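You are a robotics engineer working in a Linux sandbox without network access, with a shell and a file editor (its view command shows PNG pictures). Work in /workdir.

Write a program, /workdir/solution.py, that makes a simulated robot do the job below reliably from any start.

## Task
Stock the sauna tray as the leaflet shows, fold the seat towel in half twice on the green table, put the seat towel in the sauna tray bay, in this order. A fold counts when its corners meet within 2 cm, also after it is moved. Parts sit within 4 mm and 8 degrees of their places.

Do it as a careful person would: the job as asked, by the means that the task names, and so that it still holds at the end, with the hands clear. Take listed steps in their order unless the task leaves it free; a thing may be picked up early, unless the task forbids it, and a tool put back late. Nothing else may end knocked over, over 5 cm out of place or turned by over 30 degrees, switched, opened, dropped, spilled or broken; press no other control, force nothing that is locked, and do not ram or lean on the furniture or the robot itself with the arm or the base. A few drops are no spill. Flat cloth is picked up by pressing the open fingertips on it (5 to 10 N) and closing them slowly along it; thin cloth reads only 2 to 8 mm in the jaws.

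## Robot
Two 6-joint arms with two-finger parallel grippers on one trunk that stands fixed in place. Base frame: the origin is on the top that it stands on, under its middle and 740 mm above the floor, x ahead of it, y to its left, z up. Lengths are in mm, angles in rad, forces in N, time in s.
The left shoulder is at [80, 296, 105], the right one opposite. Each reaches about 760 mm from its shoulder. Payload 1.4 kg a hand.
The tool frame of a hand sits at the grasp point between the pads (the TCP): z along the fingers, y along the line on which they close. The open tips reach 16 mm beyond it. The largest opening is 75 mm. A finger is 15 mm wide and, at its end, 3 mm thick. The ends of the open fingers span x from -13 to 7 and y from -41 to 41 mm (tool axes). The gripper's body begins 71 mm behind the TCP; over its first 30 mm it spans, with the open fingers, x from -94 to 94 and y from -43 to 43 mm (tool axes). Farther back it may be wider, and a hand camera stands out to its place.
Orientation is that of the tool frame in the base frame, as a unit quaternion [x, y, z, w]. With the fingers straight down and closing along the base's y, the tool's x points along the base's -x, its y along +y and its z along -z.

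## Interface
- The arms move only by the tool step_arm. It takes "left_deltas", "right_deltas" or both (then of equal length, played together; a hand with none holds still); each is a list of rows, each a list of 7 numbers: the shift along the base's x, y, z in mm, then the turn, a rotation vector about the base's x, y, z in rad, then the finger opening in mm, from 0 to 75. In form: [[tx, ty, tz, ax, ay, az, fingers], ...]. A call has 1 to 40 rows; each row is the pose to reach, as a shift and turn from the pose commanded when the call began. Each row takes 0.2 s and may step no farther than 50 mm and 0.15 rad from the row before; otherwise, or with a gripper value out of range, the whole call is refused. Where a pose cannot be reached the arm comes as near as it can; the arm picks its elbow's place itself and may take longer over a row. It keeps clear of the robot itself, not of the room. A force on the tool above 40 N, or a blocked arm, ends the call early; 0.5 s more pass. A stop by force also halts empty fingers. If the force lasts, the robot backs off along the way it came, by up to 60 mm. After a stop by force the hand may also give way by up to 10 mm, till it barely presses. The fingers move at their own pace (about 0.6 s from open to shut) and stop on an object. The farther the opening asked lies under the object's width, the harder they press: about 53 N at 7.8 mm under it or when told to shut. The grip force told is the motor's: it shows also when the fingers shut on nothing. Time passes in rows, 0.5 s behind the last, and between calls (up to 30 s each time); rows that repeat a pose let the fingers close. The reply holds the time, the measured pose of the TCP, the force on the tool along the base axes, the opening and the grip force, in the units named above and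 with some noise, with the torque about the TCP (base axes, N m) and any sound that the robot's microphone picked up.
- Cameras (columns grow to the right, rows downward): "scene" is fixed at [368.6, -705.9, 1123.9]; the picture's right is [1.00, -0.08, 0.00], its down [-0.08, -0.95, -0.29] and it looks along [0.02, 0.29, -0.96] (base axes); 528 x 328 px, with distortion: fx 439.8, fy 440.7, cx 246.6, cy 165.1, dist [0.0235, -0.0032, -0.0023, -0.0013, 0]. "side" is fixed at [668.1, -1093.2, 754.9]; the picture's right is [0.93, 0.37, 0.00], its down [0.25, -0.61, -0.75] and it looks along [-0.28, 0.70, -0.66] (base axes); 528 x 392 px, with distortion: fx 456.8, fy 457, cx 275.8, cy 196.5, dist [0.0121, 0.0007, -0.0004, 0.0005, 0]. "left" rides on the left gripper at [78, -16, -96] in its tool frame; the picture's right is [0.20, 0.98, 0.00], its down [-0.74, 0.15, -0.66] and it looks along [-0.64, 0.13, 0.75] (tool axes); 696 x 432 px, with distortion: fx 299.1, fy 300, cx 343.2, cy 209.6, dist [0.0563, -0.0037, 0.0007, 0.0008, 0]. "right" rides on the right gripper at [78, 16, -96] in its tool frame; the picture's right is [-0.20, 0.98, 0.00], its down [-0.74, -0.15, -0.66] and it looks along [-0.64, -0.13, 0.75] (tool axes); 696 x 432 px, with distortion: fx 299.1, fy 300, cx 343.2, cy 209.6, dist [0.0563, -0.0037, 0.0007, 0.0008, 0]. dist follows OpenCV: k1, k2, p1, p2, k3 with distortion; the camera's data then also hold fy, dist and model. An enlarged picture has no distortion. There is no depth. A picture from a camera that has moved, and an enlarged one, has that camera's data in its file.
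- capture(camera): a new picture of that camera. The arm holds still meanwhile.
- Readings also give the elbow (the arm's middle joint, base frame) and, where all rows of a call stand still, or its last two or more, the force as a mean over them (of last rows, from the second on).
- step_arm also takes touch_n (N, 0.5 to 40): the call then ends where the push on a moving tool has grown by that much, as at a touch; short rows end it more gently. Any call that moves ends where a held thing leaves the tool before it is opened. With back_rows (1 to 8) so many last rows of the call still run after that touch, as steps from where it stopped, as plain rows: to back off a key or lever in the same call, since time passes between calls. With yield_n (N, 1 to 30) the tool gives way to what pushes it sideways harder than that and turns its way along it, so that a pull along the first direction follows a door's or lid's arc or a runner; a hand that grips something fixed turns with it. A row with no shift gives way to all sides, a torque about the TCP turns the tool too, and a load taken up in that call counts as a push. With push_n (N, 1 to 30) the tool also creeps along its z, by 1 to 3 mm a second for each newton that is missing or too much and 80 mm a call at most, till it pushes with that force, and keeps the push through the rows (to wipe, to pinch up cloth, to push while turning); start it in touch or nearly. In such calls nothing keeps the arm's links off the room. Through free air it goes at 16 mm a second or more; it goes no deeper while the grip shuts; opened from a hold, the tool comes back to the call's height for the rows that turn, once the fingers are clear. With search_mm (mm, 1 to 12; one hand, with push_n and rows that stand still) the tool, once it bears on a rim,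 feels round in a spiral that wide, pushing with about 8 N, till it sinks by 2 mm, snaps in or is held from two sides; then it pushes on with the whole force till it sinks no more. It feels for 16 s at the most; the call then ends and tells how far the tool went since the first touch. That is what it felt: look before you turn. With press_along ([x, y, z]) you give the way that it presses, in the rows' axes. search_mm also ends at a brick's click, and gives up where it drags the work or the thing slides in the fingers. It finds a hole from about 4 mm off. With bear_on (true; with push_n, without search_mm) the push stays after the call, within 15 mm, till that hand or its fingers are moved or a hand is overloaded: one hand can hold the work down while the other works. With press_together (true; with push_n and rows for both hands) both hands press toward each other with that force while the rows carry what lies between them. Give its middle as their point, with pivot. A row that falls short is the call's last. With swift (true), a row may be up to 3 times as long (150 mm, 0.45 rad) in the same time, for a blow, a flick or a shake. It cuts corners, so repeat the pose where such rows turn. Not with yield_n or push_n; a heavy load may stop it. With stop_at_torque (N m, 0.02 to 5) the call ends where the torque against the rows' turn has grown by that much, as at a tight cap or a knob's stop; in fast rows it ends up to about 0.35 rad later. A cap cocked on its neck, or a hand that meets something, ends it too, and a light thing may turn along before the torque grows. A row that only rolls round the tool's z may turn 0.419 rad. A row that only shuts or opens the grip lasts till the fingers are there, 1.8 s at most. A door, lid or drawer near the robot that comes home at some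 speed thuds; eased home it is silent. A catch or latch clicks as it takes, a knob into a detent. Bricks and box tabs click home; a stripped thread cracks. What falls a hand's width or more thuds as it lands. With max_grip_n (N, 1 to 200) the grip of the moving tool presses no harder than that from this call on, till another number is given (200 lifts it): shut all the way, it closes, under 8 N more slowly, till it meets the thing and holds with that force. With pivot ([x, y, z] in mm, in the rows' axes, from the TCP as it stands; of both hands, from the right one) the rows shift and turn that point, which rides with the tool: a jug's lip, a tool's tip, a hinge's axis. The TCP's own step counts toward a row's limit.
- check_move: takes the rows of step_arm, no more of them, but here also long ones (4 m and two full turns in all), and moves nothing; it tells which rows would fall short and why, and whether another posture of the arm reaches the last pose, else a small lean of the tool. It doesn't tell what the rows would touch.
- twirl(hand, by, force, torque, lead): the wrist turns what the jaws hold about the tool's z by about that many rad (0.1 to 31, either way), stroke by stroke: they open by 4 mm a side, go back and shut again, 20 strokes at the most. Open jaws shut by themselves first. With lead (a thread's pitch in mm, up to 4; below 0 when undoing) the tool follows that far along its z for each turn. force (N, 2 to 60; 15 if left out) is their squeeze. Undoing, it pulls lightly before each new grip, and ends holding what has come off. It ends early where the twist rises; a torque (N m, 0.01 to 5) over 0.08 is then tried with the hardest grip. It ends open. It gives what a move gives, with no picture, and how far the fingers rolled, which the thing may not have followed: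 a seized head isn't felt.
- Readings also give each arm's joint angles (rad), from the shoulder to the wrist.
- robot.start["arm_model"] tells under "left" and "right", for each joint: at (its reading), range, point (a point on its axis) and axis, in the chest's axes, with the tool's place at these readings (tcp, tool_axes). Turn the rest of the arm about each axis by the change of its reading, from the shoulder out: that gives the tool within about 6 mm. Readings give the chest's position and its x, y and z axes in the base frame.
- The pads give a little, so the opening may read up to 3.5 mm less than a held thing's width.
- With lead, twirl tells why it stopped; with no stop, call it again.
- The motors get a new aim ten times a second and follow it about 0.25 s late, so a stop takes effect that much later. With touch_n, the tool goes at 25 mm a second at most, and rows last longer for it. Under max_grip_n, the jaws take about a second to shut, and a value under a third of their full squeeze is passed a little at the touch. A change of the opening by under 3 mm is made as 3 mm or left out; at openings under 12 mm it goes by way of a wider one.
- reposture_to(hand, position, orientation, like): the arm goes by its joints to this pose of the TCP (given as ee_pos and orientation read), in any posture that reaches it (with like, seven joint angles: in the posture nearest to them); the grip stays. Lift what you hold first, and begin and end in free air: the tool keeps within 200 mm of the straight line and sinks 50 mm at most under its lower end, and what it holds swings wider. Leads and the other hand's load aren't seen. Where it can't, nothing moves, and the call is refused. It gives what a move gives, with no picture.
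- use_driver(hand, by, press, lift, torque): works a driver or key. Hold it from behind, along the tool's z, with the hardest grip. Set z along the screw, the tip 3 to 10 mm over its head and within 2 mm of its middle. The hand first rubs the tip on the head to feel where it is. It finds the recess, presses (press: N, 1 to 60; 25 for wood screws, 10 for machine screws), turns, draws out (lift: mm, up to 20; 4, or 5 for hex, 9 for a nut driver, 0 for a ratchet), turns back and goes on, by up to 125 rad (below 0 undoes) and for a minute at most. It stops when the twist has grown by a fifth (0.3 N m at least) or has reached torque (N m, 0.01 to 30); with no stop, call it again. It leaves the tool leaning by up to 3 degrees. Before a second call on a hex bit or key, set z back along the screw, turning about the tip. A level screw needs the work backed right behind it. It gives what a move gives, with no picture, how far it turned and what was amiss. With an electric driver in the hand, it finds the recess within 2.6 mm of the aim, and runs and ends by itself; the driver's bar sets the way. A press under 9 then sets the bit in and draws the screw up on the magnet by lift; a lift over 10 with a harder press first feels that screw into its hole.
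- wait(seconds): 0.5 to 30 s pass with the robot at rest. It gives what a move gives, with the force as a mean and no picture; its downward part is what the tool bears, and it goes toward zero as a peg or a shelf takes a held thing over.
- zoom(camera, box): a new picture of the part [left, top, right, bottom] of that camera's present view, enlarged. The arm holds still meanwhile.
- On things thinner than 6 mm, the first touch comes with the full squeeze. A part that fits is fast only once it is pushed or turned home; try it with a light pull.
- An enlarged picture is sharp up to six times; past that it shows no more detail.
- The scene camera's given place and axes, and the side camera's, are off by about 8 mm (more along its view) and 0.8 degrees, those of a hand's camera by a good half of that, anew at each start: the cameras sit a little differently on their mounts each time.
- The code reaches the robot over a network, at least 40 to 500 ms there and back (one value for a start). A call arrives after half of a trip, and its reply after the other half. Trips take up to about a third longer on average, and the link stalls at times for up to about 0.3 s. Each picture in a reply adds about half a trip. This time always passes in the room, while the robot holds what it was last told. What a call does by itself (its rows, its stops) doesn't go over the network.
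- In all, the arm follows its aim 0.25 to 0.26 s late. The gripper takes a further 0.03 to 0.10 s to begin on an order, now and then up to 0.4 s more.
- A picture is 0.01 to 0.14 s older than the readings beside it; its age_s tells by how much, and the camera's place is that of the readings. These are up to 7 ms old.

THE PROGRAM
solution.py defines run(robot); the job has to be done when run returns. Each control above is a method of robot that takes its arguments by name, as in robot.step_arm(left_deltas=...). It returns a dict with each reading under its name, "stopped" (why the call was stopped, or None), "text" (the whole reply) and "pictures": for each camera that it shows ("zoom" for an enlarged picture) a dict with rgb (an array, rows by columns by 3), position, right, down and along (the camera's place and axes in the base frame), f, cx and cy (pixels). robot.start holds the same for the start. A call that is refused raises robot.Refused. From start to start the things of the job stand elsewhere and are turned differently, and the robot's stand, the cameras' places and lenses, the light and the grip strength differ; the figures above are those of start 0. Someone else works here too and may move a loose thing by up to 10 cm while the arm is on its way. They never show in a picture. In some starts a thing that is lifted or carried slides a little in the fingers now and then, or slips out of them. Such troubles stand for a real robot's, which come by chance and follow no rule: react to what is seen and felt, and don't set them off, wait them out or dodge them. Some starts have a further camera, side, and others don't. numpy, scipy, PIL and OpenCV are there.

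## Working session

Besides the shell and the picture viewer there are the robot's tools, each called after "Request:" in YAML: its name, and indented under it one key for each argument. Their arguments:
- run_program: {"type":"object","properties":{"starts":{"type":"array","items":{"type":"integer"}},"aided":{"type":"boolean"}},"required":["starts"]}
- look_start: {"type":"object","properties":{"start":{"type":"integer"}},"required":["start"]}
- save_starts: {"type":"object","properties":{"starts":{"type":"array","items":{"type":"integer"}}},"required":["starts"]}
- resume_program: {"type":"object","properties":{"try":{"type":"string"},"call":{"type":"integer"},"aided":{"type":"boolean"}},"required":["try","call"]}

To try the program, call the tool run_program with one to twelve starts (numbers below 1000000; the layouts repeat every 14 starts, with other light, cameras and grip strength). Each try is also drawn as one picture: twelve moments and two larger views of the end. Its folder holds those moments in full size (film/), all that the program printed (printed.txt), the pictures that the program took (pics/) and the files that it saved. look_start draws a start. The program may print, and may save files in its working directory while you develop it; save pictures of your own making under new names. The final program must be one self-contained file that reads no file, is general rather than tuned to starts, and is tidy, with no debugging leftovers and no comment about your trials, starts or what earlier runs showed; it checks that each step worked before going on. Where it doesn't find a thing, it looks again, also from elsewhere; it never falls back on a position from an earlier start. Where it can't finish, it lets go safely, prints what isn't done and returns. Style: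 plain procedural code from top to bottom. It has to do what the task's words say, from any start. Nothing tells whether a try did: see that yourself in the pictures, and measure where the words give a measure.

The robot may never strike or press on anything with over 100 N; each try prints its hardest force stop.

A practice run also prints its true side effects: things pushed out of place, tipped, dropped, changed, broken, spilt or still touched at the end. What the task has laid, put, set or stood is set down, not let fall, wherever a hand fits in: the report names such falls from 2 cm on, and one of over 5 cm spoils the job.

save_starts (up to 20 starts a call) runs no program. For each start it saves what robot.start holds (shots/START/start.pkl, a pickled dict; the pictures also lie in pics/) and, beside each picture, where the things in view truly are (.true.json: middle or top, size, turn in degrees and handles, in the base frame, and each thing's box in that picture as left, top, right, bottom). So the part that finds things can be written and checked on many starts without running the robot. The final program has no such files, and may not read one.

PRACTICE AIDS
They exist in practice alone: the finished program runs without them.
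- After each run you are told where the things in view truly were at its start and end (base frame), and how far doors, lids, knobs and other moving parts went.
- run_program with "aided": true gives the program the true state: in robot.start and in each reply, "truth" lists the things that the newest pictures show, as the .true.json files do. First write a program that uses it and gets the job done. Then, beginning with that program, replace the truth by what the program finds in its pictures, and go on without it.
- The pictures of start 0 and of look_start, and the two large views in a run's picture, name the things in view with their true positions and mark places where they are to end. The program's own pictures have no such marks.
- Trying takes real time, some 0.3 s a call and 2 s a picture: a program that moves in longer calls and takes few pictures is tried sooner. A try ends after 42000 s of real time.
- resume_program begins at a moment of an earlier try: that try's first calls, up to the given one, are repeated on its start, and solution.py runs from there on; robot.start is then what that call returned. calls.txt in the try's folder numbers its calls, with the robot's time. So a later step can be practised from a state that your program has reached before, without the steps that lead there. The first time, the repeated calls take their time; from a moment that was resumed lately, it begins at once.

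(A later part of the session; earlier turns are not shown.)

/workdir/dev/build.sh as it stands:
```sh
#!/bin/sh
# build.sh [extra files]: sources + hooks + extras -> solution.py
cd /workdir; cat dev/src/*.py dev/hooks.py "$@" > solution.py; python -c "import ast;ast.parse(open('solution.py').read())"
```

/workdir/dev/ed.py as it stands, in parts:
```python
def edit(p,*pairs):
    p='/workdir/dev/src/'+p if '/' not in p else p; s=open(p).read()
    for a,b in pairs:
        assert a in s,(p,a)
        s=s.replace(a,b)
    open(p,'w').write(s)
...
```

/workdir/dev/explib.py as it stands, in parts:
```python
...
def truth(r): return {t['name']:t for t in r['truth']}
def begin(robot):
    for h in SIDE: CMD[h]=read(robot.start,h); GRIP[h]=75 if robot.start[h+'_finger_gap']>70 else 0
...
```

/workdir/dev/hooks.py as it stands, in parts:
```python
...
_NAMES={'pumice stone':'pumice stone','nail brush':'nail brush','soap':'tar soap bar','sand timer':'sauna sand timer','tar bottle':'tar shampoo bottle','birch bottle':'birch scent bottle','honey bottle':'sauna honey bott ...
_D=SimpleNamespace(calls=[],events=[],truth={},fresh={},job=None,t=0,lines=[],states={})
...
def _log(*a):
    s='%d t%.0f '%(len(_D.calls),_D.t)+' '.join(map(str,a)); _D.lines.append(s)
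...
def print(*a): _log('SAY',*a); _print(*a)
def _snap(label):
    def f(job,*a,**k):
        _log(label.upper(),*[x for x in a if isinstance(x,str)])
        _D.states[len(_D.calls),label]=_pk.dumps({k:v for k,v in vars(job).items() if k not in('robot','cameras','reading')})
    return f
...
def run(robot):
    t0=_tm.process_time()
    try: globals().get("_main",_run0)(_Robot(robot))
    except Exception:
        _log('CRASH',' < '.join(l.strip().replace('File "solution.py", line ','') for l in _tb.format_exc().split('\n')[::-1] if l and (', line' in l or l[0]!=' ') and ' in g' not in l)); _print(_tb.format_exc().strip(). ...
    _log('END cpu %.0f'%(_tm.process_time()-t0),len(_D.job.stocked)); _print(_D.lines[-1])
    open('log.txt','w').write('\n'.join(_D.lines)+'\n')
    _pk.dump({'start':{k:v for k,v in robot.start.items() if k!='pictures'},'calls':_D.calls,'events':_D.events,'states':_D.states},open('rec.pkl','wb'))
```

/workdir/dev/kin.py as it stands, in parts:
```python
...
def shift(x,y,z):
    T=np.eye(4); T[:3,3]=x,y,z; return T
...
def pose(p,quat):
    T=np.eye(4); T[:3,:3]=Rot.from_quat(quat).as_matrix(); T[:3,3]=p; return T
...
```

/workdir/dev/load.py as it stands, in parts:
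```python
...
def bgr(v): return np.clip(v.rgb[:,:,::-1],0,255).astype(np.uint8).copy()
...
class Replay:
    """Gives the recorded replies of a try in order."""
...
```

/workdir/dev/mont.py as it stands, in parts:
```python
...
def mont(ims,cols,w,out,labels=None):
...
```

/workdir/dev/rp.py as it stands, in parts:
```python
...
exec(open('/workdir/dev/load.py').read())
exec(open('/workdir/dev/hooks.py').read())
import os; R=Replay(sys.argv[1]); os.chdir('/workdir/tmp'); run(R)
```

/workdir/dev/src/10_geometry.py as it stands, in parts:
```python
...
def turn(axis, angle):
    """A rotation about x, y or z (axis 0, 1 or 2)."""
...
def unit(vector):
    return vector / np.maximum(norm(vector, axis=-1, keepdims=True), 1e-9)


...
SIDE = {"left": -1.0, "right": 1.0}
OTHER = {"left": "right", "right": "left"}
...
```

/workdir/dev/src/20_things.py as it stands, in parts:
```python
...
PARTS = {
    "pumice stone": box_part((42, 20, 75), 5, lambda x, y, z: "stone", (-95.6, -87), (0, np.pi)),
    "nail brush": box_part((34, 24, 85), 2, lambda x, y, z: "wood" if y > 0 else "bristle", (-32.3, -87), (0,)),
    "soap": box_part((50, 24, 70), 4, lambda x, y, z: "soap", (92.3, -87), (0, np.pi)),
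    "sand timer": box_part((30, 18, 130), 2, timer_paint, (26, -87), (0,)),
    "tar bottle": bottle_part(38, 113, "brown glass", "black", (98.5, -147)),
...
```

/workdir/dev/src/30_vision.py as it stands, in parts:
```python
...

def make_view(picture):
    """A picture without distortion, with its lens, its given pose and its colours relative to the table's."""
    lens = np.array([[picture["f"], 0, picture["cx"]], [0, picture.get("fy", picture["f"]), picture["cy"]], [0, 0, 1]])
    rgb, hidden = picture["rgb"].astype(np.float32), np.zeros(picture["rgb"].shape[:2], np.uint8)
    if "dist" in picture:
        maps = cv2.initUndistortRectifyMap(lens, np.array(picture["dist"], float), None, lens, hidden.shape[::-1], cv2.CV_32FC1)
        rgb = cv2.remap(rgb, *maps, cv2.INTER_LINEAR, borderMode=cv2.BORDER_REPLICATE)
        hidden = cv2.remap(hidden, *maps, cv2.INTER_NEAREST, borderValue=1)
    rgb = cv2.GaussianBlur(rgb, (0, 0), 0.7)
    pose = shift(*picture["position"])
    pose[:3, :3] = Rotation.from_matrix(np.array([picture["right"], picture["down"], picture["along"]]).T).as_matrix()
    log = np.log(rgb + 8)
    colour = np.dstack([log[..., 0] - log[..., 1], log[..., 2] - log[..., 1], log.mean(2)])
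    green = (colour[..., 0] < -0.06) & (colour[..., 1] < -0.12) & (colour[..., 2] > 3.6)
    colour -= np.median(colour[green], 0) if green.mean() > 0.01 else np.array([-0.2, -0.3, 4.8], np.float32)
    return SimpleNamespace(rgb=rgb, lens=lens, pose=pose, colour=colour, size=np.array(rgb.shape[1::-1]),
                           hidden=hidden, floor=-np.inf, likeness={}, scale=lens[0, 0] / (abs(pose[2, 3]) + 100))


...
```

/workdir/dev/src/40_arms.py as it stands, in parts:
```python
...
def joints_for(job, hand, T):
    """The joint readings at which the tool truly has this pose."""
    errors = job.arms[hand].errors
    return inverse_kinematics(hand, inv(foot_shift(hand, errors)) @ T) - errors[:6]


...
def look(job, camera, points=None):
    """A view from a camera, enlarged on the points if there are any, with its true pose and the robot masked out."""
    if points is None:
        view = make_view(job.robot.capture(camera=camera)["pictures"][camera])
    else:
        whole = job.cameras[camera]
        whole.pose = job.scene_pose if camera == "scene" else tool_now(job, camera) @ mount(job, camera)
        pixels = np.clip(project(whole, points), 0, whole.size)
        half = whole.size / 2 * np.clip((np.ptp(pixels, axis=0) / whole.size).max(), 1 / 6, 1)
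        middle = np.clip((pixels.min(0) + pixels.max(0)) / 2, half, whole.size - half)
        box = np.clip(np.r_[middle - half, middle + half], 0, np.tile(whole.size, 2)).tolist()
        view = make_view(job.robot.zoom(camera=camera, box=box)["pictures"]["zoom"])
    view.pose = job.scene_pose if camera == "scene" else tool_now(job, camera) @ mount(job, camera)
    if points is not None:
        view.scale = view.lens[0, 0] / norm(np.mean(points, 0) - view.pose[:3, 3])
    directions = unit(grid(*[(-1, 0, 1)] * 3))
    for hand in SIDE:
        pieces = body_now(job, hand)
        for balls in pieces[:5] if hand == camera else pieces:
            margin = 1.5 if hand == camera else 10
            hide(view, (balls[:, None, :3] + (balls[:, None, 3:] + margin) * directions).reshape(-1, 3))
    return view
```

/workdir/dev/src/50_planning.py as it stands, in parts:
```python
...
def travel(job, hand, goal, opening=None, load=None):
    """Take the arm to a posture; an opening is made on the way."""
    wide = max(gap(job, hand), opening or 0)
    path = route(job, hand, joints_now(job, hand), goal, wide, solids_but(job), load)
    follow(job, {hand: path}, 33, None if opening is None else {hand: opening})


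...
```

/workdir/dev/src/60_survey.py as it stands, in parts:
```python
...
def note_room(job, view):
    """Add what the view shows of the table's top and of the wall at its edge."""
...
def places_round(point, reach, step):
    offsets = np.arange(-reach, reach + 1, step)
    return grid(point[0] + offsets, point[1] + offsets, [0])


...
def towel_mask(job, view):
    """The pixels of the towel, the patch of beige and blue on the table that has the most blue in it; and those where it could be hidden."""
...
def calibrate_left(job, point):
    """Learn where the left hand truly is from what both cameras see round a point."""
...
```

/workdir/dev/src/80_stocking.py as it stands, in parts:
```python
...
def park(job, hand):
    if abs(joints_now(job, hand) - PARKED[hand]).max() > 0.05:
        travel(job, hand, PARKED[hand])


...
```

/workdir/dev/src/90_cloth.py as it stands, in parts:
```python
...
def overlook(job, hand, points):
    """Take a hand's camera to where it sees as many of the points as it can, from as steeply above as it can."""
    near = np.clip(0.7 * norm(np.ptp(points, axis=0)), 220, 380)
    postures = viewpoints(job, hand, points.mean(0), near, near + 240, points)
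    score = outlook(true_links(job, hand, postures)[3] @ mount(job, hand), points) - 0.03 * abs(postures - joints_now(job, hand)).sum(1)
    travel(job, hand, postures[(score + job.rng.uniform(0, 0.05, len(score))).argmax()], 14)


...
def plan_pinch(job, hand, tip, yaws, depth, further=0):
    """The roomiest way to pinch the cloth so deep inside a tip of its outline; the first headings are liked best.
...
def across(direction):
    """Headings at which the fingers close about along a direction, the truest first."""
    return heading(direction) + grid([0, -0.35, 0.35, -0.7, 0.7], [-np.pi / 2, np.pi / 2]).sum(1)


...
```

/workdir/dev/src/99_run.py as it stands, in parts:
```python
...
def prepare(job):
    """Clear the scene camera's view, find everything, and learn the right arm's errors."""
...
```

```bash
cd /workdir && for s in 116 122; do echo "=== $s"; sed -n '/PLACE_FRAMES/,$p' runs/061_start$s/log.txt | grep -v "  step" | grep -v " corner" | cut -c1-170; done
```

```text
=== 116
337 t517 PLACE_FRAMES
337 t517 FREE_HANDS
337 t517 RELEASE left
338 t518 RELEASE right
341 t521 FOLD_TOWEL
341 t521 SPREAD
343 t524  outline left 464 TRUE 211 -122 3 | 119 -150 8 | 253 -246 3 | 328 33 3 open 0.31
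344 t526 CHOSE {'left': '324 29', 'right': '181 -69'}
344 t526 TAKE_TIP left
346 t529  outline left 284 TRUE 211 -122 3 | 119 -150 8 | 253 -246 3 | 328 33 3 open 0.31
346 t529 PINCH
352 t539 PINCHED left 5.9 -2.1 0.6 -1.6 yaw -5 lean 9
353 t539 TOOK left [3] -5 4 8 gap 5.9
353 t539 TAKE_TIP right
357 t552  outline right 447 TRUE 187 -96 3 | 88 -101 10 | 243 -244 3 | 325 5 8 open 0.32
357 t552 PINCH
363 t563 PINCHED right 12.9 2.7 12.0 14.6 yaw -174 lean 9
364 t563 TOOK right [0] -11 -0 32 gap 12.9
364 t563 LAY_OUT
366 t571 STRETCH
366 t571 SAY Trying again: the arms would meet.
366 t571 FREE_HANDS
366 t571 LAY_OUT
367 t572 STRETCH
367 t572 RELEASE left
368 t573 RELEASE right
376 t590 FOLD_TOWEL
376 t590 SPREAD
378 t593  outline left 396 TRUE 214 -47 3 | 235 13 4 | 167 -221 3 | 303 10 19 open 0.29
383 t609  outline right 243 TRUE 214 -47 3 | 235 13 4 | 167 -221 3 | 303 10 19 open 0.29
388 t624  outline left 432 TRUE 214 -47 3 | 235 13 4 | 167 -221 3 | 303 10 19 open 0.29
389 t627 CHOSE {'left': '218 70', 'right': '163 -227'}
389 t627 TAKE_TIP left
392 t633  outline left 500 TRUE 214 -47 3 | 235 13 4 | 167 -221 3 | 303 10 19 open 0.29
392 t633 PINCH
398 t643 PINCHED left 0.0 0.7 2.3 0.3 yaw -173 lean 9
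399 t643 TOOK left [1] 8 31 20 gap 0.0
399 t643 RELEASE left
403 t647  outline left 487 TRUE 214 -47 3 | 232 16 3 | 167 -221 3 | 303 10 19 open 0.29
403 t647 PINCH
409 t656 PINCHED left 0.0 -8.0 41.9 -2.8 yaw -173 lean 9
410 t656 TOOK left [1] 7 64 12 gap 0.0
410 t656 RELEASE left
412 t660 SAY Trying again: the left arm fell short of its goal.
412 t660 FREE_HANDS
412 t660 RELEASE left
412 t660 RELEASE right
417 t666 FOLD_TOWEL
417 t666 SPREAD
419 t670  outline left 374 TRUE 214 -47 3 | 232 16 3 | 167 -221 3 | 303 10 19 open 0.29
424 t686  outline right 158 TRUE 214 -47 3 | 232 16 3 | 167 -221 3 | 303 10 19 open 0.29
429 t701  outline left 422 TRUE 214 -47 3 | 232 16 3 | 167 -221 3 | 303 10 19 open 0.29
430 t705 CHOSE {'left': '321 -32', 'right': '161 -224'}
430 t705 TAKE_TIP left
433 t710  outline left 315 TRUE 214 -47 3 | 232 16 3 | 167 -221 3 | 303 10 19 open 0.29
433 t710 PINCH
440 t721 PINCHED left 2.3 1.7 -4.1 -1.4 yaw 63 lean 9
441 t721 TOOK left [3] -28 9 15 gap 2.3
441 t721 TAKE_TIP right
444 t728  outline right 683 TRUE 214 -47 3 | 232 16 3 | 172 -226 3 | 301 13 3 open 0.27
444 t728 PINCH
450 t738 PINCHED right 3.1 -2.7 0.6 -0.8 yaw -12 lean 9
451 t738 TOOK right [2] 2 4 7 gap 3.1
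451 t738 LAY_OUT
453 t746 STRETCH
458 t756 STRETCH 274
461 t764 GRIP right [2] -2 2 4 gap 2.7
461 t764 LET_DOWN
467 t778  outline left 804 TRUE 227 70 4 | 260 -265 3 | 489 -193 3 | 428 75 24 open 0.56
473 t792  outline right 565 TRUE 227 70 4 | 260 -265 3 | 489 -193 3 | 428 75 24 open 0.56
476 t802 FIRST_FOLD
476 t802 TAKE_TIP left
478 t806  outline left 468 TRUE 227 70 4 | 260 -265 3 | 489 -193 3 | 428 75 24 open 0.56
478 t806 PINCH
484 t816 PINCHED left 2.3 1.9 1.5 -0.8 yaw -138 lean 9
485 t816 TOOK left [0] -2 -1 1 gap 2.3
485 t816 TAKE_TIP right
488 t822  outline right 283 TRUE 247 53 15 | 258 -260 3 | 489 -193 3 | 428 75 24 open 0.55
488 t822 PINCH
493 t830 PINCHED right 2.7 -1.6 5.2 -1.6 yaw -75 lean 9
494 t830 TOOK right [1] -12 1 5 gap 2.7
501 t850  outline left 492 TRUE 243 112 208 | 521 -12 208 | 435 -235 3 | 127 -113 5 open 0.68
502 t850  outline right 404 TRUE 243 112 208 | 521 -12 208 | 435 -235 3 | 127 -113 5 open 0.68
504 t854  outline left 750 TRUE 178 -19 98 | 461 -143 96 | 435 -235 3 | 127 -113 5 open 0.57
505 t854  outline right 338 TRUE 178 -19 98 | 461 -143 96 | 435 -235 3 | 127 -113 5 open 0.57
508 t858 GRIP right [1 2] -15 3 6 | -17 -20 29 gap 2.3
508 t858 LET_DOWN
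510 t861 INSPECT_FOLD
513 t868  outline right 555 TRUE 133 -101 15 | 434 -232 10 | 435 -235 3 | 128 -113 6 open 0.52
515 t876 SIDES 340 325 202 194
515 t876 STACK fold1 top-bottom near -1 13 9 far -2 2 7
515 t876 SECOND_FOLD
518 t884  outline right 290 TRUE 133 -101 15 | 434 -232 10 | 435 -235 3 | 128 -113 6 open 0.52
518 t884 TAKE_TIP right
521 t891  outline right 385 TRUE 133 -101 15 | 434 -232 10 | 435 -235 3 | 128 -113 6 open 0.52
521 t891 PINCH
526 t900 PINCHED right 7.0 4.4 -0.1 0.8 yaw -210 lean 18
527 t900 TOOK right [0 3] -24 -4 -16 | -14 -0 -2 gap 7.0
527 t900 TAKE_TIP left
530 t906  outline left 1011 TRUE 151 -78 36 | 433 -232 10 | 433 -235 3 | 161 -82 22 open 0.49
530 t906 PINCH
536 t916 PINCHED left 4.7 2.8 -2.6 -0.7 yaw -159 lean 19
537 t916 TOOK left []  gap 4.7
544 t939 GRIP right [0 1 2 3] -15 3 -19 | -14 -33 12 | -12 -41 13 | -15 6 -3 gap 6.6
544 t939 LET_DOWN
546 t943 INSPECT_FOLD
549 t950  outline right 387 TRUE 442 -245 12 | 437 -232 9 | 437 -236 3 | 440 -239 19 open 0.26
553 t961  outline left 381 TRUE 442 -245 12 | 437 -232 9 | 437 -236 3 | 440 -239 19 open 0.26
557 t973  outline right 384 TRUE 442 -245 12 | 437 -232 9 | 437 -236 3 | 440 -239 19 open 0.26
561 t984  outline left 400 TRUE 442 -245 12 | 437 -232 9 | 437 -236 3 | 440 -239 19 open 0.26
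562 t988 SAY Trying again: the fold is not even.
562 t988 FREE_HANDS
562 t988 RELEASE left
563 t990 RELEASE right
566 t991 FOLD_TOWEL
566 t991 SPREAD
568 t995  outline left 373 TRUE 442 -245 12 | 437 -232 9 | 437 -236 3 | 440 -239 19 open 0.26
569 t999 CHOSE {'left': '367 -14', 'right': '443 -261'}
569 t999 TAKE_TIP left
571 t1004  outline left 787 TRUE 442 -245 12 | 437 -232 9 | 437 -236 3 | 440 -239 19 open 0.26
571 t1004 PINCH
578 t1015 PINCHED left 7.0 -0.3 3.7 6.1 yaw -150 lean 9
579 t1015 TOOK left []  gap 7.0
579 t1015 TAKE_TIP right
582 t1022  outline right 409 TRUE 441 -243 12 | 436 -230 9 | 436 -234 3 | 430 -236 19 open 0.27
582 t1022 PINCH
587 t1032 PINCHED right 5.9 0.0 -2.0 5.8 yaw 20 lean 9
588 t1032 TOOK right [0 1 2 3] 2 -0 8 | 4 -10 18 | 5 -14 20 | 6 2 4 gap 5.9
588 t1032 LAY_OUT
590 t1038 STRETCH
596 t1051 STRETCH 252
599 t1060 GRIP right [0 3] -5 3 8 | 1 3 4 gap 3.1
599 t1060 LET_DOWN
605 t1074  outline left 126 TRUE 464 -202 9 | 395 -31 2 | 431 -69 3 | 449 -206 13 open 0.23
610 t1085  outline right 271 TRUE 464 -202 9 | 395 -31 2 | 431 -69 3 | 449 -206 13 open 0.23
614 t1097  outline left 412 TRUE 464 -202 9 | 395 -31 2 | 431 -69 3 | 449 -206 13 open 0.23
615 t1101 CHOSE {'left': '436 120', 'right': '455 -214'}
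615 t1101 TAKE_TIP left
617 t1104  outline left 267 TRUE 464 -202 9 | 395 -31 2 | 431 -69 3 | 449 -206 13 open 0.23
617 t1104 PINCH
624 t1115 PINCHED left 0.0 -1.0 15.1 -6.5 yaw -5 lean 35
625 t1115 TOOK left []  gap 0.0
625 t1115 RELEASE left
629 t1119  outline left 248 TRUE 464 -202 9 | 395 -31 2 | 431 -69 3 | 449 -206 13 open 0.23
629 t1119 PINCH
634 t1128 PINCHED left 0.0 -1.9 15.7 -6.9 yaw -5 lean 35
635 t1128 TOOK left []  gap 0.0
635 t1128 RELEASE left
639 t1132  outline left 261 TRUE 464 -202 9 | 395 -31 2 | 431 -69 3 | 449 -206 13 open 0.23
639 t1132 PINCH
645 t1142 PINCHED left 0.0 0.6 23.0 -6.8 yaw -5 lean 35
646 t1142 TOOK left []  gap 0.0
646 t1142 RELEASE left
648 t1145 FREE_HANDS
648 t1145 RELEASE left
648 t1145 RELEASE right
650 t1150 SAY Stopped because the fingers missed the towel. Not done: the towel is not folded twice; the towel is not laid in the bay.
650 t1150 END cpu 84 8
=== 122
286 t480 PLACE_FRAMES
286 t480 FREE_HANDS
286 t480 RELEASE left
287 t481 RELEASE right
290 t484 FOLD_TOWEL
290 t484 SPREAD
292 t488  outline left 434 TRUE 203 -99 3 | 110 -88 5 | 171 -218 5 | 370 -20 3 open 0.29
293 t491 CHOSE {'left': '373 -16', 'right': '175 -36'}
293 t491 TAKE_TIP left
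295 t495  outline left 227 TRUE 203 -99 3 | 110 -88 5 | 171 -218 5 | 370 -20 3 open 0.29
295 t495 PINCH
302 t505 PINCHED left 3.0 -1.2 2.7 0.2 yaw -40 lean 9
303 t505 TOOK left [3] -1 0 14 gap 3.0
303 t505 TAKE_TIP right
307 t519  outline right 359 TRUE 193 -66 3 | 104 -35 6 | 147 -173 23 | 352 -41 5 open 0.28
307 t519 PINCH
313 t528 PINCHED right 9.0 3.3 7.5 16.6 yaw -183 lean 9
314 t528 TOOK right [0] 3 -7 33 gap 9.0
314 t528 LAY_OUT
314 t528 SAY Trying again: the arms would meet.
314 t528 FREE_HANDS
314 t528 RELEASE left
316 t531 RELEASE right
324 t550 FOLD_TOWEL
324 t550 SPREAD
326 t554  outline left 215 TRUE 188 -51 3 | 113 -10 3 | 141 -163 7 | 364 -27 4 open 0.29
330 t565  outline right 424 TRUE 188 -51 3 | 113 -10 3 | 141 -163 7 | 364 -27 4 open 0.29
332 t572 CHOSE {'left': '75 -74', 'right': '366 -31'}
332 t572 TAKE_TIP left
334 t576  outline left 495 TRUE 188 -51 3 | 113 -10 3 | 141 -163 7 | 364 -27 4 open 0.29
334 t576 PINCH
339 t585 PINCHED left 4.5 -2.5 2.1 4.1 yaw -90 lean 9
340 t585 TOOK left [1] 64 10 11 gap 4.5
340 t585 TAKE_TIP right
340 t585 SAY Trying again: the right hand has no room to pinch the towel.
340 t585 FREE_HANDS
340 t585 RELEASE left
342 t588 RELEASE right
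346 t593 FOLD_TOWEL
346 t593 SPREAD
348 t597  outline left 204 TRUE 188 -49 3 | 115 -5 9 | 142 -167 6 | 364 -27 4 open 0.3
353 t609  outline right 410 TRUE 188 -49 3 | 115 -5 9 | 142 -167 6 | 364 -27 4 open 0.3
355 t616 CHOSE {'left': '85 -82', 'right': '359 -32'}
355 t616 TAKE_TIP left
357 t620  outline left 497 TRUE 188 -49 3 | 115 -5 9 | 142 -167 6 | 364 -27 4 open 0.3
357 t620 PINCH
363 t630 PINCHED left 5.0 -2.3 0.9 4.8 yaw -83 lean 9
364 t630 TOOK left []  gap 5.0
364 t630 TAKE_TIP right
364 t630 SAY Trying again: the right hand has no room to pinch the towel.
364 t630 FREE_HANDS
364 t630 RELEASE left
366 t633 RELEASE right
370 t638 FOLD_TOWEL
370 t638 SPREAD
372 t642  outline left 213 TRUE 192 -47 3 | 119 -3 10 | 142 -167 6 | 364 -26 4 open 0.29
376 t653  outline right 409 TRUE 192 -47 3 | 119 -3 10 | 142 -167 6 | 364 -26 4 open 0.29
378 t660 CHOSE {'left': '119 -3', 'right': '359 -32'}
378 t660 TAKE_TIP left
380 t665  outline left 579 TRUE 192 -47 3 | 119 -3 10 | 142 -167 6 | 364 -26 4 open 0.29
380 t665 PINCH
385 t674 PINCHED left 6.2 -3.9 0.5 3.8 yaw 23 lean 9
386 t674 TOOK left [0 1] -43 -42 25 | 9 -3 -2 gap 6.2
386 t674 TAKE_TIP right
390 t685  outline right 452 TRUE 192 -47 3 | 128 -28 25 | 142 -167 6 | 364 -26 4 open 0.29
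390 t685 PINCH
395 t693 PINCHED right 5.0 4.2 2.0 -1.2 yaw -222 lean 9
396 t693 TOOK right [3] -1 -1 8 gap 5.0
396 t693 LAY_OUT
396 t693 FREE_HANDS
396 t693 RELEASE left
398 t702 RELEASE right
405 t722 SAY Stopped because the arms would meet. Not done: the towel is not folded twice; the towel is not laid in the bay.
405 t722 END cpu 73 8
```

```bash
cd /workdir/dev && cat ed.py && python - <<'E'
from ed import *
edit('src/30_vision.py',
('''def make_view(picture):
    """A picture without distortion, with its lens, its given pose and its colours relative to the table's."""
''','''def make_view(picture, green=(-0.08, -0.28, 4.8), doubt=0.18):
    """A picture without distortion, with its lens, its given pose and its colours relative to the table's.

    The table's colour is looked for within the doubt of the given green.
    """
'''),
('''    green = (colour[..., 0] < -0.06) & (colour[..., 1] < -0.12) & (colour[..., 2] > 3.6)
    colour -= np.median(colour[green], 0) if green.mean() > 0.01 else np.array([-0.2, -0.3, 4.8], np.float32)
    return SimpleNamespace(rgb=rgb, lens=lens, pose=pose, colour=colour, size=np.array(rgb.shape[1::-1]),
''','''    samples = colour[::3, ::3]
    for reach in (doubt, doubt, 0.08):
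        table = (norm(samples[..., :2] - green[:2], axis=2) < reach) & (samples[..., 2] > 3.6)
        green = np.median(samples[table], 0) if table.mean() > 0.02 else np.float32(green)
    return SimpleNamespace(rgb=rgb, lens=lens, pose=pose, green=green, colour=colour - green, size=np.array(rgb.shape[1::-1]),
'''))
edit('src/40_arms.py',
('''    if points is None:
        view = make_view(job.robot.capture(camera=camera)["pictures"][camera])
    else:
        whole = job.cameras[camera]
''','''    whole = job.cameras[camera]
    if points is None:
        view = make_view(job.robot.capture(camera=camera)["pictures"][camera], whole.green, 0.13)
    else:
'''),
('''["pictures"]["zoom"])''','''["pictures"]["zoom"], whole.green, 0.13)'''))
edit('hooks.py',("_log('END cpu %.0f'%(_tm.process_time()-t0),","_log('END cpu %.0f rss %d'%(_tm.process_time()-t0,__import__('resource').getrusage(0).ru_maxrss/1024),"))
E
cat > x8.py <<'E'


def _true_pose(t): return shift(*t['centre'])@turn(2,np.radians(t['yaw']))@turn(0,-np.radians(t['tilt']))@shift(0,0,-t['size'][2]/2)
def _main(robot):
    global find_parts
    job=begin(robot)
    def find_parts(job,camera):
        for n in PARTS:
            if _NAMES[n] in _D.truth: job.poses[n]=_true_pose(_D.truth[_NAMES[n]])
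    prepare(job)
    overlook(job, "right", places_round((300, 120), 150, 150))
    note_room(job, look(job, "right"))
    calibrate_left(job, np.array([330, -150, 0]))
    for hand in ('left','right')*2:
        park(job,OTHER[hand]); overlook(job,hand,job.towel_places); _snap('VIEW')(job); look(job,hand); park(job,hand)
    t=_D.truth['seat towel']; C=np.array(t['own_corners'],float); towel=job.towel
    for hand in SIDE:
        park(job,OTHER[hand])
        for c in C[2:]:
            tip=SimpleNamespace(point=c,inward=unit((t['centre']-c)*[1,1,0]),layers=1)
            try:
                job.towel=None; p=plan_pinch(job,hand,tip,across(tip.inward),33).poses[0]
                travel(job,hand,joints_for(job,hand,shift(0,0,60)@p),75); _snap('CLOSE')(job); look(job,hand)
            except Trouble as e: _log('no',hand,e)
E
cd .. && sh dev/build.sh dev/xlib.py dev/x8.py
```

```text
def edit(p,*pairs):
    p='/workdir/dev/src/'+p if '/' not in p else p; s=open(p).read()
    for a,b in pairs:
        assert a in s,(p,a)
        s=s.replace(a,b)
    open(p,'w').write(s)
def swap(p,start,end,new):
    p='/workdir/dev/src/'+p; s=open(p).read()
    a=s.index(start); b=s.index(end,a+1) if end else len(s)
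    open(p,'w').write(s[:a]+new+s[b:])Traceback (most recent call last):
  File "<stdin>", line 31, in <module>
  File "/workdir/dev/ed.py", line 2, in edit
    p='/workdir/dev/src/'+p if '/' not in p else p; s=open(p).read()
                                                      ~~~~^^^
FileNotFoundError: [Errno 2] No such file or directory: '/workdir/dev/src/hooks.py'
```

Request:
run_program:
  starts: [112,113,116,119,120,122,123,124]
  aided: true

```text
start 112: the program ran to its end; ended at 175 s after 84 calls; force stops 0; side effects: none; picture: runs/063_start112/film.png
truly, at the start (base frame, mm): tar shampoo bottle middle [446.0, -172.0, 57.0], turned 150.0 degrees; lotion bottle middle [362.0, -381.0, 52.0], turned -80.0 degrees; birch scent bottle middle [277.0, -473.0, 49.0], turned 8.0 degrees; sauna honey bottle middle [161.0, -324.0, 40.0], turned -136.0 degrees; tar soap bar middle [194.0, -393.0, 35.0], turned -39.0 degrees; sauna sand timer middle [464.0, -266.0, 9.0], turned -49.0 degrees; nail brush middle [276.0, -357.0, 43.0], turned 11.0 degrees; pumice stone middle [342.0, -276.0, 38.0], turned -110.0 degrees; seat towel middle [214.0, -137.0, 21.0], its own corners [[191.0, -116.0, 3.0], [102.0, -80.0, 6.0], [129.0, -212.0, 8.0], [345.0, -72.0, 3.0]], 27% lying open; green table top [375.0, -191.0, 0.0], turned -45.0 degrees; sauna tray bay top [541.0, -463.0, 5.0], turned -45.0 degrees; sauna tray middle [502.0, -502.0, 15.0], turned -45.0 degrees
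truly, at the end (base frame, mm): tar shampoo bottle middle [446.0, -172.0, 57.0], turned 150.0 degrees; lotion bottle middle [362.0, -381.0, 52.0], turned -80.0 degrees; birch scent bottle middle [277.0, -473.0, 49.0], turned 8.0 degrees; sauna honey bottle middle [161.0, -324.0, 40.0], turned -136.0 degrees; tar soap bar middle [194.0, -393.0, 35.0], turned -39.0 degrees; sauna sand timer middle [464.0, -266.0, 9.0], turned -49.0 degrees; nail brush middle [276.0, -357.0, 43.0], turned 11.0 degrees; pumice stone middle [342.0, -276.0, 38.0], turned -110.0 degrees; seat towel middle [214.0, -137.0, 21.0], its own corners [[191.0, -116.0, 3.0], [102.0, -80.0, 6.0], [129.0, -212.0, 8.0], [345.0, -72.0, 3.0]], 27% lying open; green table top [375.0, -191.0, 0.0], turned -45.0 degrees; sauna tray bay top [541.0, -463.0, 5.0], turned -45.0 degrees
84 t175 END cpu 11 0

start 113: the program ran to its end; ended at 169 s after 82 calls; force stops 0; side effects: none; picture: runs/063_start113/film.png
truly, at the start (base frame, mm): tar shampoo bottle middle [466.0, -176.0, 57.0], turned 115.0 degrees; lotion bottle middle [417.0, -241.0, 52.0], turned -8.0 degrees; birch scent bottle middle [280.0, -426.0, 49.0], turned 175.0 degrees; sauna honey bottle middle [140.0, -359.0, 40.0], turned -57.0 degrees; tar soap bar middle [357.0, -401.0, 35.0], turned -115.0 degrees; sauna sand timer middle [437.0, -313.0, 9.0], turned -37.0 degrees; nail brush middle [351.0, -314.0, 43.0], turned 159.0 degrees; pumice stone middle [233.0, -380.0, 38.0], turned -74.0 degrees; seat towel middle [233.0, -166.0, 21.0], its own corners [[197.0, -155.0, 3.0], [108.0, -168.0, 4.0], [208.0, -282.0, 5.0], [326.0, -29.0, 3.0]], 29% lying open; green table top [375.0, -191.0, 0.0], turned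 -45.0 degrees; sauna tray bay top [541.0, -463.0, 5.0], turned -45.0 degrees; sauna tray middle [502.0, -502.0, 15.0], turned -45.0 degrees
truly, at the end (base frame, mm): tar shampoo bottle middle [466.0, -176.0, 57.0], turned 115.0 degrees; lotion bottle middle [417.0, -241.0, 52.0], turned -8.0 degrees; birch scent bottle middle [280.0, -426.0, 49.0], turned 175.0 degrees; sauna honey bottle middle [140.0, -359.0, 40.0], turned -57.0 degrees; tar soap bar middle [357.0, -401.0, 35.0], turned -115.0 degrees; sauna sand timer middle [437.0, -313.0, 9.0], turned -37.0 degrees; nail brush middle [351.0, -314.0, 43.0], turned 159.0 degrees; pumice stone middle [233.0, -380.0, 38.0], turned -74.0 degrees; seat towel middle [233.0, -166.0, 21.0], its own corners [[197.0, -155.0, 3.0], [108.0, -168.0, 4.0], [208.0, -282.0, 5.0], [326.0, -29.0, 3.0]], 29% lying open; green table top [375.0, -191.0, 0.0], turned -45.0 degrees; sauna tray bay top [541.0, -463.0, 5.0], turned -45.0 degrees
82 t168 END cpu 11 0

start 116: the program ran to its end; ended at 174 s after 89 calls; force stops 0; side effects: none; picture: runs/063_start116/film.png
truly, at the start (base frame, mm): tar shampoo bottle middle [276.0, -354.0, 57.0], turned 41.0 degrees; lotion bottle middle [181.0, -398.0, 52.0], turned 44.0 degrees; birch scent bottle middle [251.0, -510.0, 49.0], turned -149.0 degrees; sauna honey bottle middle [205.0, -336.0, 40.0], turned -26.0 degrees; tar soap bar middle [345.0, -394.0, 35.0], turned 67.0 degrees; sauna sand timer middle [434.0, -319.0, 9.0], turned -55.0 degrees; nail brush middle [361.0, -245.0, 43.0], turned -32.0 degrees; pumice stone middle [414.0, -196.0, 38.0], turned -63.0 degrees; seat towel middle [245.0, -123.0, 20.0], its own corners [[211.0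, -122.0, 3.0], [119.0, -150.0, 8.0], [253.0, -246.0, 3.0], [328.0, 33.0, 3.0]], 31% lying open; green table top [375.0, -191.0, 0.0], turned -45.0 degrees; sauna tray bay top [541.0, -463.0, 5.0], turned -45.0 degrees; sauna tray middle [502.0, -502.0, 15.0], turned -45.0 degrees; leaflet middle [789.0, -281.0, 133.0], turned -49.0 degrees
truly, at the end (base frame, mm): tar shampoo bottle middle [276.0, -354.0, 57.0], turned 41.0 degrees; lotion bottle middle [181.0, -398.0, 52.0], turned 44.0 degrees; birch scent bottle middle [251.0, -510.0, 49.0], turned -149.0 degrees; sauna honey bottle middle [205.0, -336.0, 40.0], turned -26.0 degrees; tar soap bar middle [345.0, -394.0, 35.0], turned 67.0 degrees; sauna sand timer middle [434.0, -319.0, 9.0], turned -55.0 degrees; nail brush middle [361.0, -245.0, 43.0], turned -32.0 degrees; pumice stone middle [414.0, -196.0, 38.0], turned -63.0 degrees; seat towel middle [247.0, -122.0, 20.0], its own corners [[211.0, -122.0, 3.0], [119.0, -150.0, 8.0], [259.0, -247.0, 3.0], [327.0, 34.0, 3.0]], 31% lying open; green table top [375.0, -191.0, 0.0], turned -45.0 degrees; sauna tray bay top [541.0, -463.0, 5.0], turned -45.0 degrees
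89 t174 END cpu 12 0

start 119: the program ran to its end; ended at 97 s after 57 calls; force stops 0; side effects: none; picture: runs/063_start119/film.png
truly, at the start (base frame, mm): tar shampoo bottle middle [359.0, -279.0, 57.0], turned 29.0 degrees; lotion bottle middle [349.0, -385.0, 52.0], turned -66.0 degrees; birch scent bottle middle [234.0, -344.0, 49.0], turned -147.0 degrees; sauna honey bottle middle [148.0, -348.0, 40.0], turned -157.0 degrees; tar soap bar middle [287.0, -465.0, 35.0], turned 36.0 degrees; sauna sand timer middle [446.0, -292.0, 9.0], turned -32.0 degrees; nail brush middle [223.0, -458.0, 43.0], turned 60.0 degrees; pumice stone middle [261.0, -387.0, 38.0], turned 59.0 degrees; seat towel middle [279.0, -169.0, 21.0], its own corners [[249.0, -160.0, 3.0], [154.0, -158.0, 5.0], [246.0, -286.0, 5.0], [402.0, -49.0, 3.0]], 30% lying open; green table top [375.0, -191.0, 0.0], turned -45.0 degrees; sauna tray bay top [541.0, -463.0, 5.0], turned -45.0 degrees; sauna tray middle [502.0, -502.0, 15.0], turned -45.0 degrees
truly, at the end (base frame, mm): tar shampoo bottle middle [359.0, -279.0, 57.0], turned 29.0 degrees; lotion bottle middle [349.0, -385.0, 52.0], turned -66.0 degrees; birch scent bottle middle [234.0, -344.0, 49.0], turned -147.0 degrees; sauna honey bottle middle [148.0, -348.0, 40.0], turned -157.0 degrees; tar soap bar middle [287.0, -465.0, 35.0], turned 36.0 degrees; sauna sand timer middle [446.0, -292.0, 9.0], turned -32.0 degrees; nail brush middle [223.0, -458.0, 43.0], turned 60.0 degrees; pumice stone middle [261.0, -387.0, 38.0], turned 59.0 degrees; seat towel middle [279.0, -169.0, 21.0], its own corners [[249.0, -160.0, 3.0], [154.0, -158.0, 5.0], [246.0, -286.0, 5.0], [402.0, -49.0, 3.0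]], 30% lying open; green table top [375.0, -191.0, 0.0], turned -45.0 degrees; sauna tray bay top [541.0, -463.0, 5.0], turned -45.0 degrees
<run_path>.Trouble: no room for the left arm at its goal
57 t97 END cpu 7 0

start 120: the program ran to its end; ended at 162 s after 83 calls; force stops 0; side effects: none; picture: runs/063_start120/film.png
truly, at the start (base frame, mm): tar shampoo bottle middle [317.0, -431.0, 57.0], turned 14.0 degrees; lotion bottle middle [381.0, -381.0, 52.0], turned -130.0 degrees; birch scent bottle middle [232.0, -488.0, 49.0], turned -176.0 degrees; sauna honey bottle middle [282.0, -367.0, 40.0], turned -59.0 degrees; tar soap bar middle [173.0, -437.0, 35.0], turned 120.0 degrees; sauna sand timer middle [458.0, -277.0, 9.0], turned -51.0 degrees; nail brush middle [403.0, -198.0, 43.0], turned -158.0 degrees; pumice stone middle [154.0, -278.0, 38.0], turned 53.0 degrees; seat towel middle [223.0, -124.0, 20.0], its own corners [[189.0, -124.0, 3.0], [96.0, -152.0, 8.0], [230.0, -249.0, 3.0], [311.0, 32.0, 3.0]], 31% lying open; green table top [375.0, -191.0, 0.0], turned -45.0 degrees; sauna tray bay top [541.0, -463.0, 5.0], turned -45.0 degrees; sauna tray middle [502.0, -502.0, 15.0], turned -45.0 degrees; leaflet middle [717.0, -275.0, 133.0], turned -43.0 degrees
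truly, at the end (base frame, mm): tar shampoo bottle middle [317.0, -431.0, 57.0], turned 14.0 degrees; lotion bottle middle [381.0, -381.0, 52.0], turned -130.0 degrees; birch scent bottle middle [232.0, -488.0, 49.0], turned -176.0 degrees; sauna honey bottle middle [282.0, -367.0, 40.0], turned -59.0 degrees; tar soap bar middle [173.0, -437.0, 35.0], turned 120.0 degrees; sauna sand timer middle [458.0, -277.0, 9.0], turned -51.0 degrees; nail brush middle [403.0, -198.0, 43.0], turned -158.0 degrees; pumice stone middle [154.0, -278.0, 38.0], turned 53.0 degrees; seat towel middle [223.0, -124.0, 20.0], its own corners [[189.0, -124.0, 3.0], [96.0, -152.0, 8.0], [230.0, -249.0, 3.0], [311.0, 32.0, 3.0]], 31% lying open; green table top [375.0, -191.0, 0.0], turned -45.0 degrees; sauna tray bay top [541.0, -463.0, 5.0], turned -45.0 degrees
83 t162 END cpu 11 0

start 122: the program ran to its end; ended at 169 s after 83 calls; force stops 0; side effects: none; picture: runs/063_start122/film.png
truly, at the start (base frame, mm): tar shampoo bottle middle [376.0, -264.0, 57.0], turned 66.0 degrees; lotion bottle middle [357.0, -399.0, 52.0], turned -63.0 degrees; birch scent bottle middle [216.0, -346.0, 49.0], turned -41.0 degrees; sauna honey bottle middle [273.0, -443.0, 40.0], turned 39.0 degrees; tar soap bar middle [231.0, -405.0, 35.0], turned 30.0 degrees; sauna sand timer middle [463.0, -269.0, 9.0], turned -42.0 degrees; nail brush middle [391.0, -353.0, 43.0], turned 93.0 degrees; pumice stone middle [172.0, -389.0, 38.0], turned 58.0 degrees; seat towel middle [230.0, -118.0, 22.0], its own corners [[203.0, -99.0, 3.0], [110.0, -88.0, 5.0], [171.0, -218.0, 5.0], [370.0, -20.0, 3.0]], 29% lying open; green table top [375.0, -191.0, 0.0], turned -45.0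 degrees; sauna tray bay top [541.0, -463.0, 5.0], turned -45.0 degrees; sauna tray middle [502.0, -502.0, 15.0], turned -45.0 degrees
truly, at the end (base frame, mm): tar shampoo bottle middle [376.0, -264.0, 57.0], turned 66.0 degrees; lotion bottle middle [357.0, -399.0, 52.0], turned -63.0 degrees; birch scent bottle middle [216.0, -346.0, 49.0], turned -41.0 degrees; sauna honey bottle middle [273.0, -443.0, 40.0], turned 39.0 degrees; tar soap bar middle [231.0, -405.0, 35.0], turned 30.0 degrees; sauna sand timer middle [463.0, -269.0, 9.0], turned -42.0 degrees; nail brush middle [391.0, -353.0, 43.0], turned 93.0 degrees; pumice stone middle [172.0, -389.0, 38.0], turned 58.0 degrees; seat towel middle [230.0, -118.0, 22.0], its own corners [[203.0, -99.0, 3.0], [110.0, -88.0, 5.0], [171.0, -218.0, 5.0], [370.0, -20.0, 3.0]], 29% lying open; green table top [375.0, -191.0, 0.0], turned -45.0 degrees; sauna tray bay top [541.0, -463.0, 5.0], turned -45.0 degrees
83 t169 END cpu 11 0

start 123: the program ran to its end; ended at 182 s after 87 calls; force stops 0; side effects: none; picture: runs/063_start123/film.png
truly, at the start (base frame, mm): tar shampoo bottle middle [280.0, -460.0, 57.0], turned -133.0 degrees; lotion bottle middle [419.0, -204.0, 52.0], turned -52.0 degrees; birch scent bottle middle [304.0, -328.0, 49.0], turned 95.0 degrees; sauna honey bottle middle [175.0, -342.0, 40.0], turned 51.0 degrees; tar soap bar middle [350.0, -264.0, 35.0], turned -135.0 degrees; sauna sand timer middle [374.0, -346.0, 9.0], turned -49.0 degrees; nail brush middle [199.0, -427.0, 43.0], turned -88.0 degrees; pumice stone middle [234.0, -389.0, 38.0], turned -64.0 degrees; seat towel middle [276.0, -142.0, 21.0], its own corners [[243.0, -131.0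, 3.0], [152.0, -144.0, 4.0], [249.0, -253.0, 4.0], [352.0, -19.0, 3.0]], 28% lying open; green table top [375.0, -191.0, 0.0], turned -45.0 degrees; sauna tray bay top [541.0, -463.0, 5.0], turned -45.0 degrees; sauna tray middle [502.0, -502.0, 15.0], turned -45.0 degrees
truly, at the end (base frame, mm): tar shampoo bottle middle [280.0, -460.0, 57.0], turned -133.0 degrees; lotion bottle middle [419.0, -204.0, 52.0], turned -52.0 degrees; birch scent bottle middle [304.0, -328.0, 49.0], turned 95.0 degrees; sauna honey bottle middle [175.0, -342.0, 40.0], turned 51.0 degrees; tar soap bar middle [350.0, -264.0, 35.0], turned -135.0 degrees; sauna sand timer middle [374.0, -346.0, 9.0], turned -49.0 degrees; nail brush middle [199.0, -427.0, 43.0], turned -88.0 degrees; pumice stone middle [234.0, -389.0, 38.0], turned -64.0 degrees; seat towel middle [276.0, -141.0, 21.0], its own corners [[243.0, -131.0, 3.0], [152.0, -144.0, 4.0], [251.0, -253.0, 6.0], [352.0, -19.0, 3.0]], 28% lying open; green table top [375.0, -191.0, 0.0], turned -45.0 degrees; sauna tray bay top [541.0, -463.0, 5.0], turned -45.0 degrees; leaflet middle [717.0, -268.0, 133.0], turned -48.0 degrees
87 t182 END cpu 11 0

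start 124: the program ran to its end; ended at 164 s after 81 calls; force stops 0; side effects: none; picture: runs/063_start124/film.png
truly, at the start (base frame, mm): tar shampoo bottle middle [381.0, -262.0, 57.0], turned -43.0 degrees; lotion bottle middle [256.0, -347.0, 52.0], turned -31.0 degrees; birch scent bottle middle [262.0, -477.0, 49.0], turned -61.0 degrees; sauna honey bottle middle [157.0, -282.0, 40.0], turned -98.0 degrees; tar soap bar middle [334.0, -365.0, 35.0], turned -176.0 degrees; sauna sand timer middle [437.0, -307.0, 9.0], turned -49.0 degrees; nail brush middle [402.0, -199.0, 43.0], turned -82.0 degrees; pumice stone middle [128.0, -384.0, 38.0], turned 112.0 degrees; seat towel middle [240.0, -164.0, 21.0], its own corners [[210.0, -152.0, 3.0], [114.0, -163.0, 6.0], [216.0, -281.0, 4.0], [318.0, -46.0, 3.0]], 28% lying open; green table top [375.0, -191.0, 0.0], turned -45.0 degrees; sauna tray bay top [541.0, -463.0, 5.0], turned -45.0 degrees; sauna tray middle [502.0, -502.0, 15.0], turned -45.0 degrees; leaflet middle [726.0, -233.0, 133.0], turned -46.0 degrees
truly, at the end (base frame, mm): tar shampoo bottle middle [381.0, -262.0, 57.0], turned -43.0 degrees; lotion bottle middle [256.0, -347.0, 52.0], turned -31.0 degrees; birch scent bottle middle [262.0, -477.0, 49.0], turned -61.0 degrees; sauna honey bottle middle [157.0, -282.0, 40.0], turned -98.0 degrees; tar soap bar middle [334.0, -365.0, 35.0], turned -176.0 degrees; sauna sand timer middle [437.0, -307.0, 9.0], turned -49.0 degrees; nail brush middle [402.0, -199.0, 43.0], turned -82.0 degrees; pumice stone middle [128.0, -384.0, 38.0], turned 112.0 degrees; seat towel middle [240.0, -164.0, 21.0], its own corners [[210.0, -152.0, 3.0], [114.0, -163.0,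 6.0], [216.0, -281.0, 4.0], [318.0, -46.0, 3.0]], 28% lying open; green table top [375.0, -191.0, 0.0], turned -45.0 degrees; sauna tray bay top [541.0, -463.0, 5.0], turned -45.0 degrees; leaflet middle [726.0, -233.0, 133.0], turned -46.0 degrees
81 t163 END cpu 10 0
```

```bash
cd /workdir/dev && python - <<'E'
from ed import *
edit('/workdir/dev/hooks.py',("_log('END cpu %.0f'%(_tm.process_time()-t0),","_log('END cpu %.0f rss %d'%(_tm.process_time()-t0,__import__('resource').getrusage(0).ru_maxrss/1024),"))
E
cat mont.py; cat > t71.py <<'E'
from load import *
label=sys.argv[1]; ims=[]
for f in sys.argv[4:]:
    R=Replay(f); keys=[k for k in R.rec['states'] if k[1]==label]
    for n,_ in keys[:int(sys.argv[2])]:
        job=R.job(n); v=R.view(n+1); v.scale=v.lens[0,0]/v.pose[2,3]; note_room(job,v); im=bgr(v)
        try:
            m,b=towel_mask(job,v)
            cv2.drawContours(im,cv2.findContours(b,cv2.RETR_LIST,cv2.CHAIN_APPROX_NONE)[0],-1,(255,0,255),1)
            cv2.drawContours(im,cv2.findContours(m,cv2.RETR_LIST,cv2.CHAIN_APPROX_NONE)[0],-1,(0,0,255),2)
        except Trouble as e: print(f,n,e)
        cv2.putText(im,'%s %d %s'%(f[-3:],n+1,v.camera),(5,25),0,0.9,(0,255,255),2); ims.append(im)
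mont(ims,int(sys.argv[3]),480)
E
python t71.py VIEW 2 4 063_start{112,113,116,120,122,123,124}
```

```text
import sys,cv2,numpy as np
def mont(ims,cols,w,out,labels=None):
    r=[]
    h=int(w*ims[0].shape[0]/ims[0].shape[1])
    for i,im in enumerate(ims):
        s=min(w/im.shape[1],h/im.shape[0])
        x=cv2.resize(im,None,fx=s,fy=s,interpolation=cv2.INTER_CUBIC if s>1 else cv2.INTER_AREA)
        c=np.zeros((h,w,3),np.uint8); x=x[:h,:w]
        if x.ndim==2: x=cv2.cvtColor(x,cv2.COLOR_GRAY2BGR)
        c[:x.shape[0],:x.shape[1]]=x
        if labels: cv2.putText(c,str(labels[i]),(4,16),0,.5,(0,255,255),1)
        r.append(c)
    while len(r)%cols: r.append(r[0]*0)
    cv2.imwrite(out,np.vstack([np.hstack(r[i:i+cols]) for i in range(0,len(r),cols)]))
if __name__=='__main__':
    import os
    fs=sys.argv[4:]
    mont([cv2.imread(f) for f in fs],int(sys.argv[2]),int(sys.argv[3]),sys.argv[1],[os.path.basename(f)[:-4] for f in fs])
063_start120 59 the towel is not to be seenTraceback (most recent call last):
  File "/workdir/dev/t71.py", line 13, in <module>
    mont(ims,int(sys.argv[3]),480)
    ~~~~^^^^^^^^^^^^^^^^^^^^^^^^^^
TypeError: mont() missing 1 required positional argument: 'out'
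```

```bash
cd /workdir/dev && sed -i "s#mont(ims,int(sys.argv\[3\]),480)#mont(ims,int(sys.argv[3]),480,'/workdir/tmp/m.png')#" t71.py && python t71.py VIEW 2 4 063_start{112,113,116,120,122,123,124}
```

```text
063_start120 59 the towel is not to be seen
```

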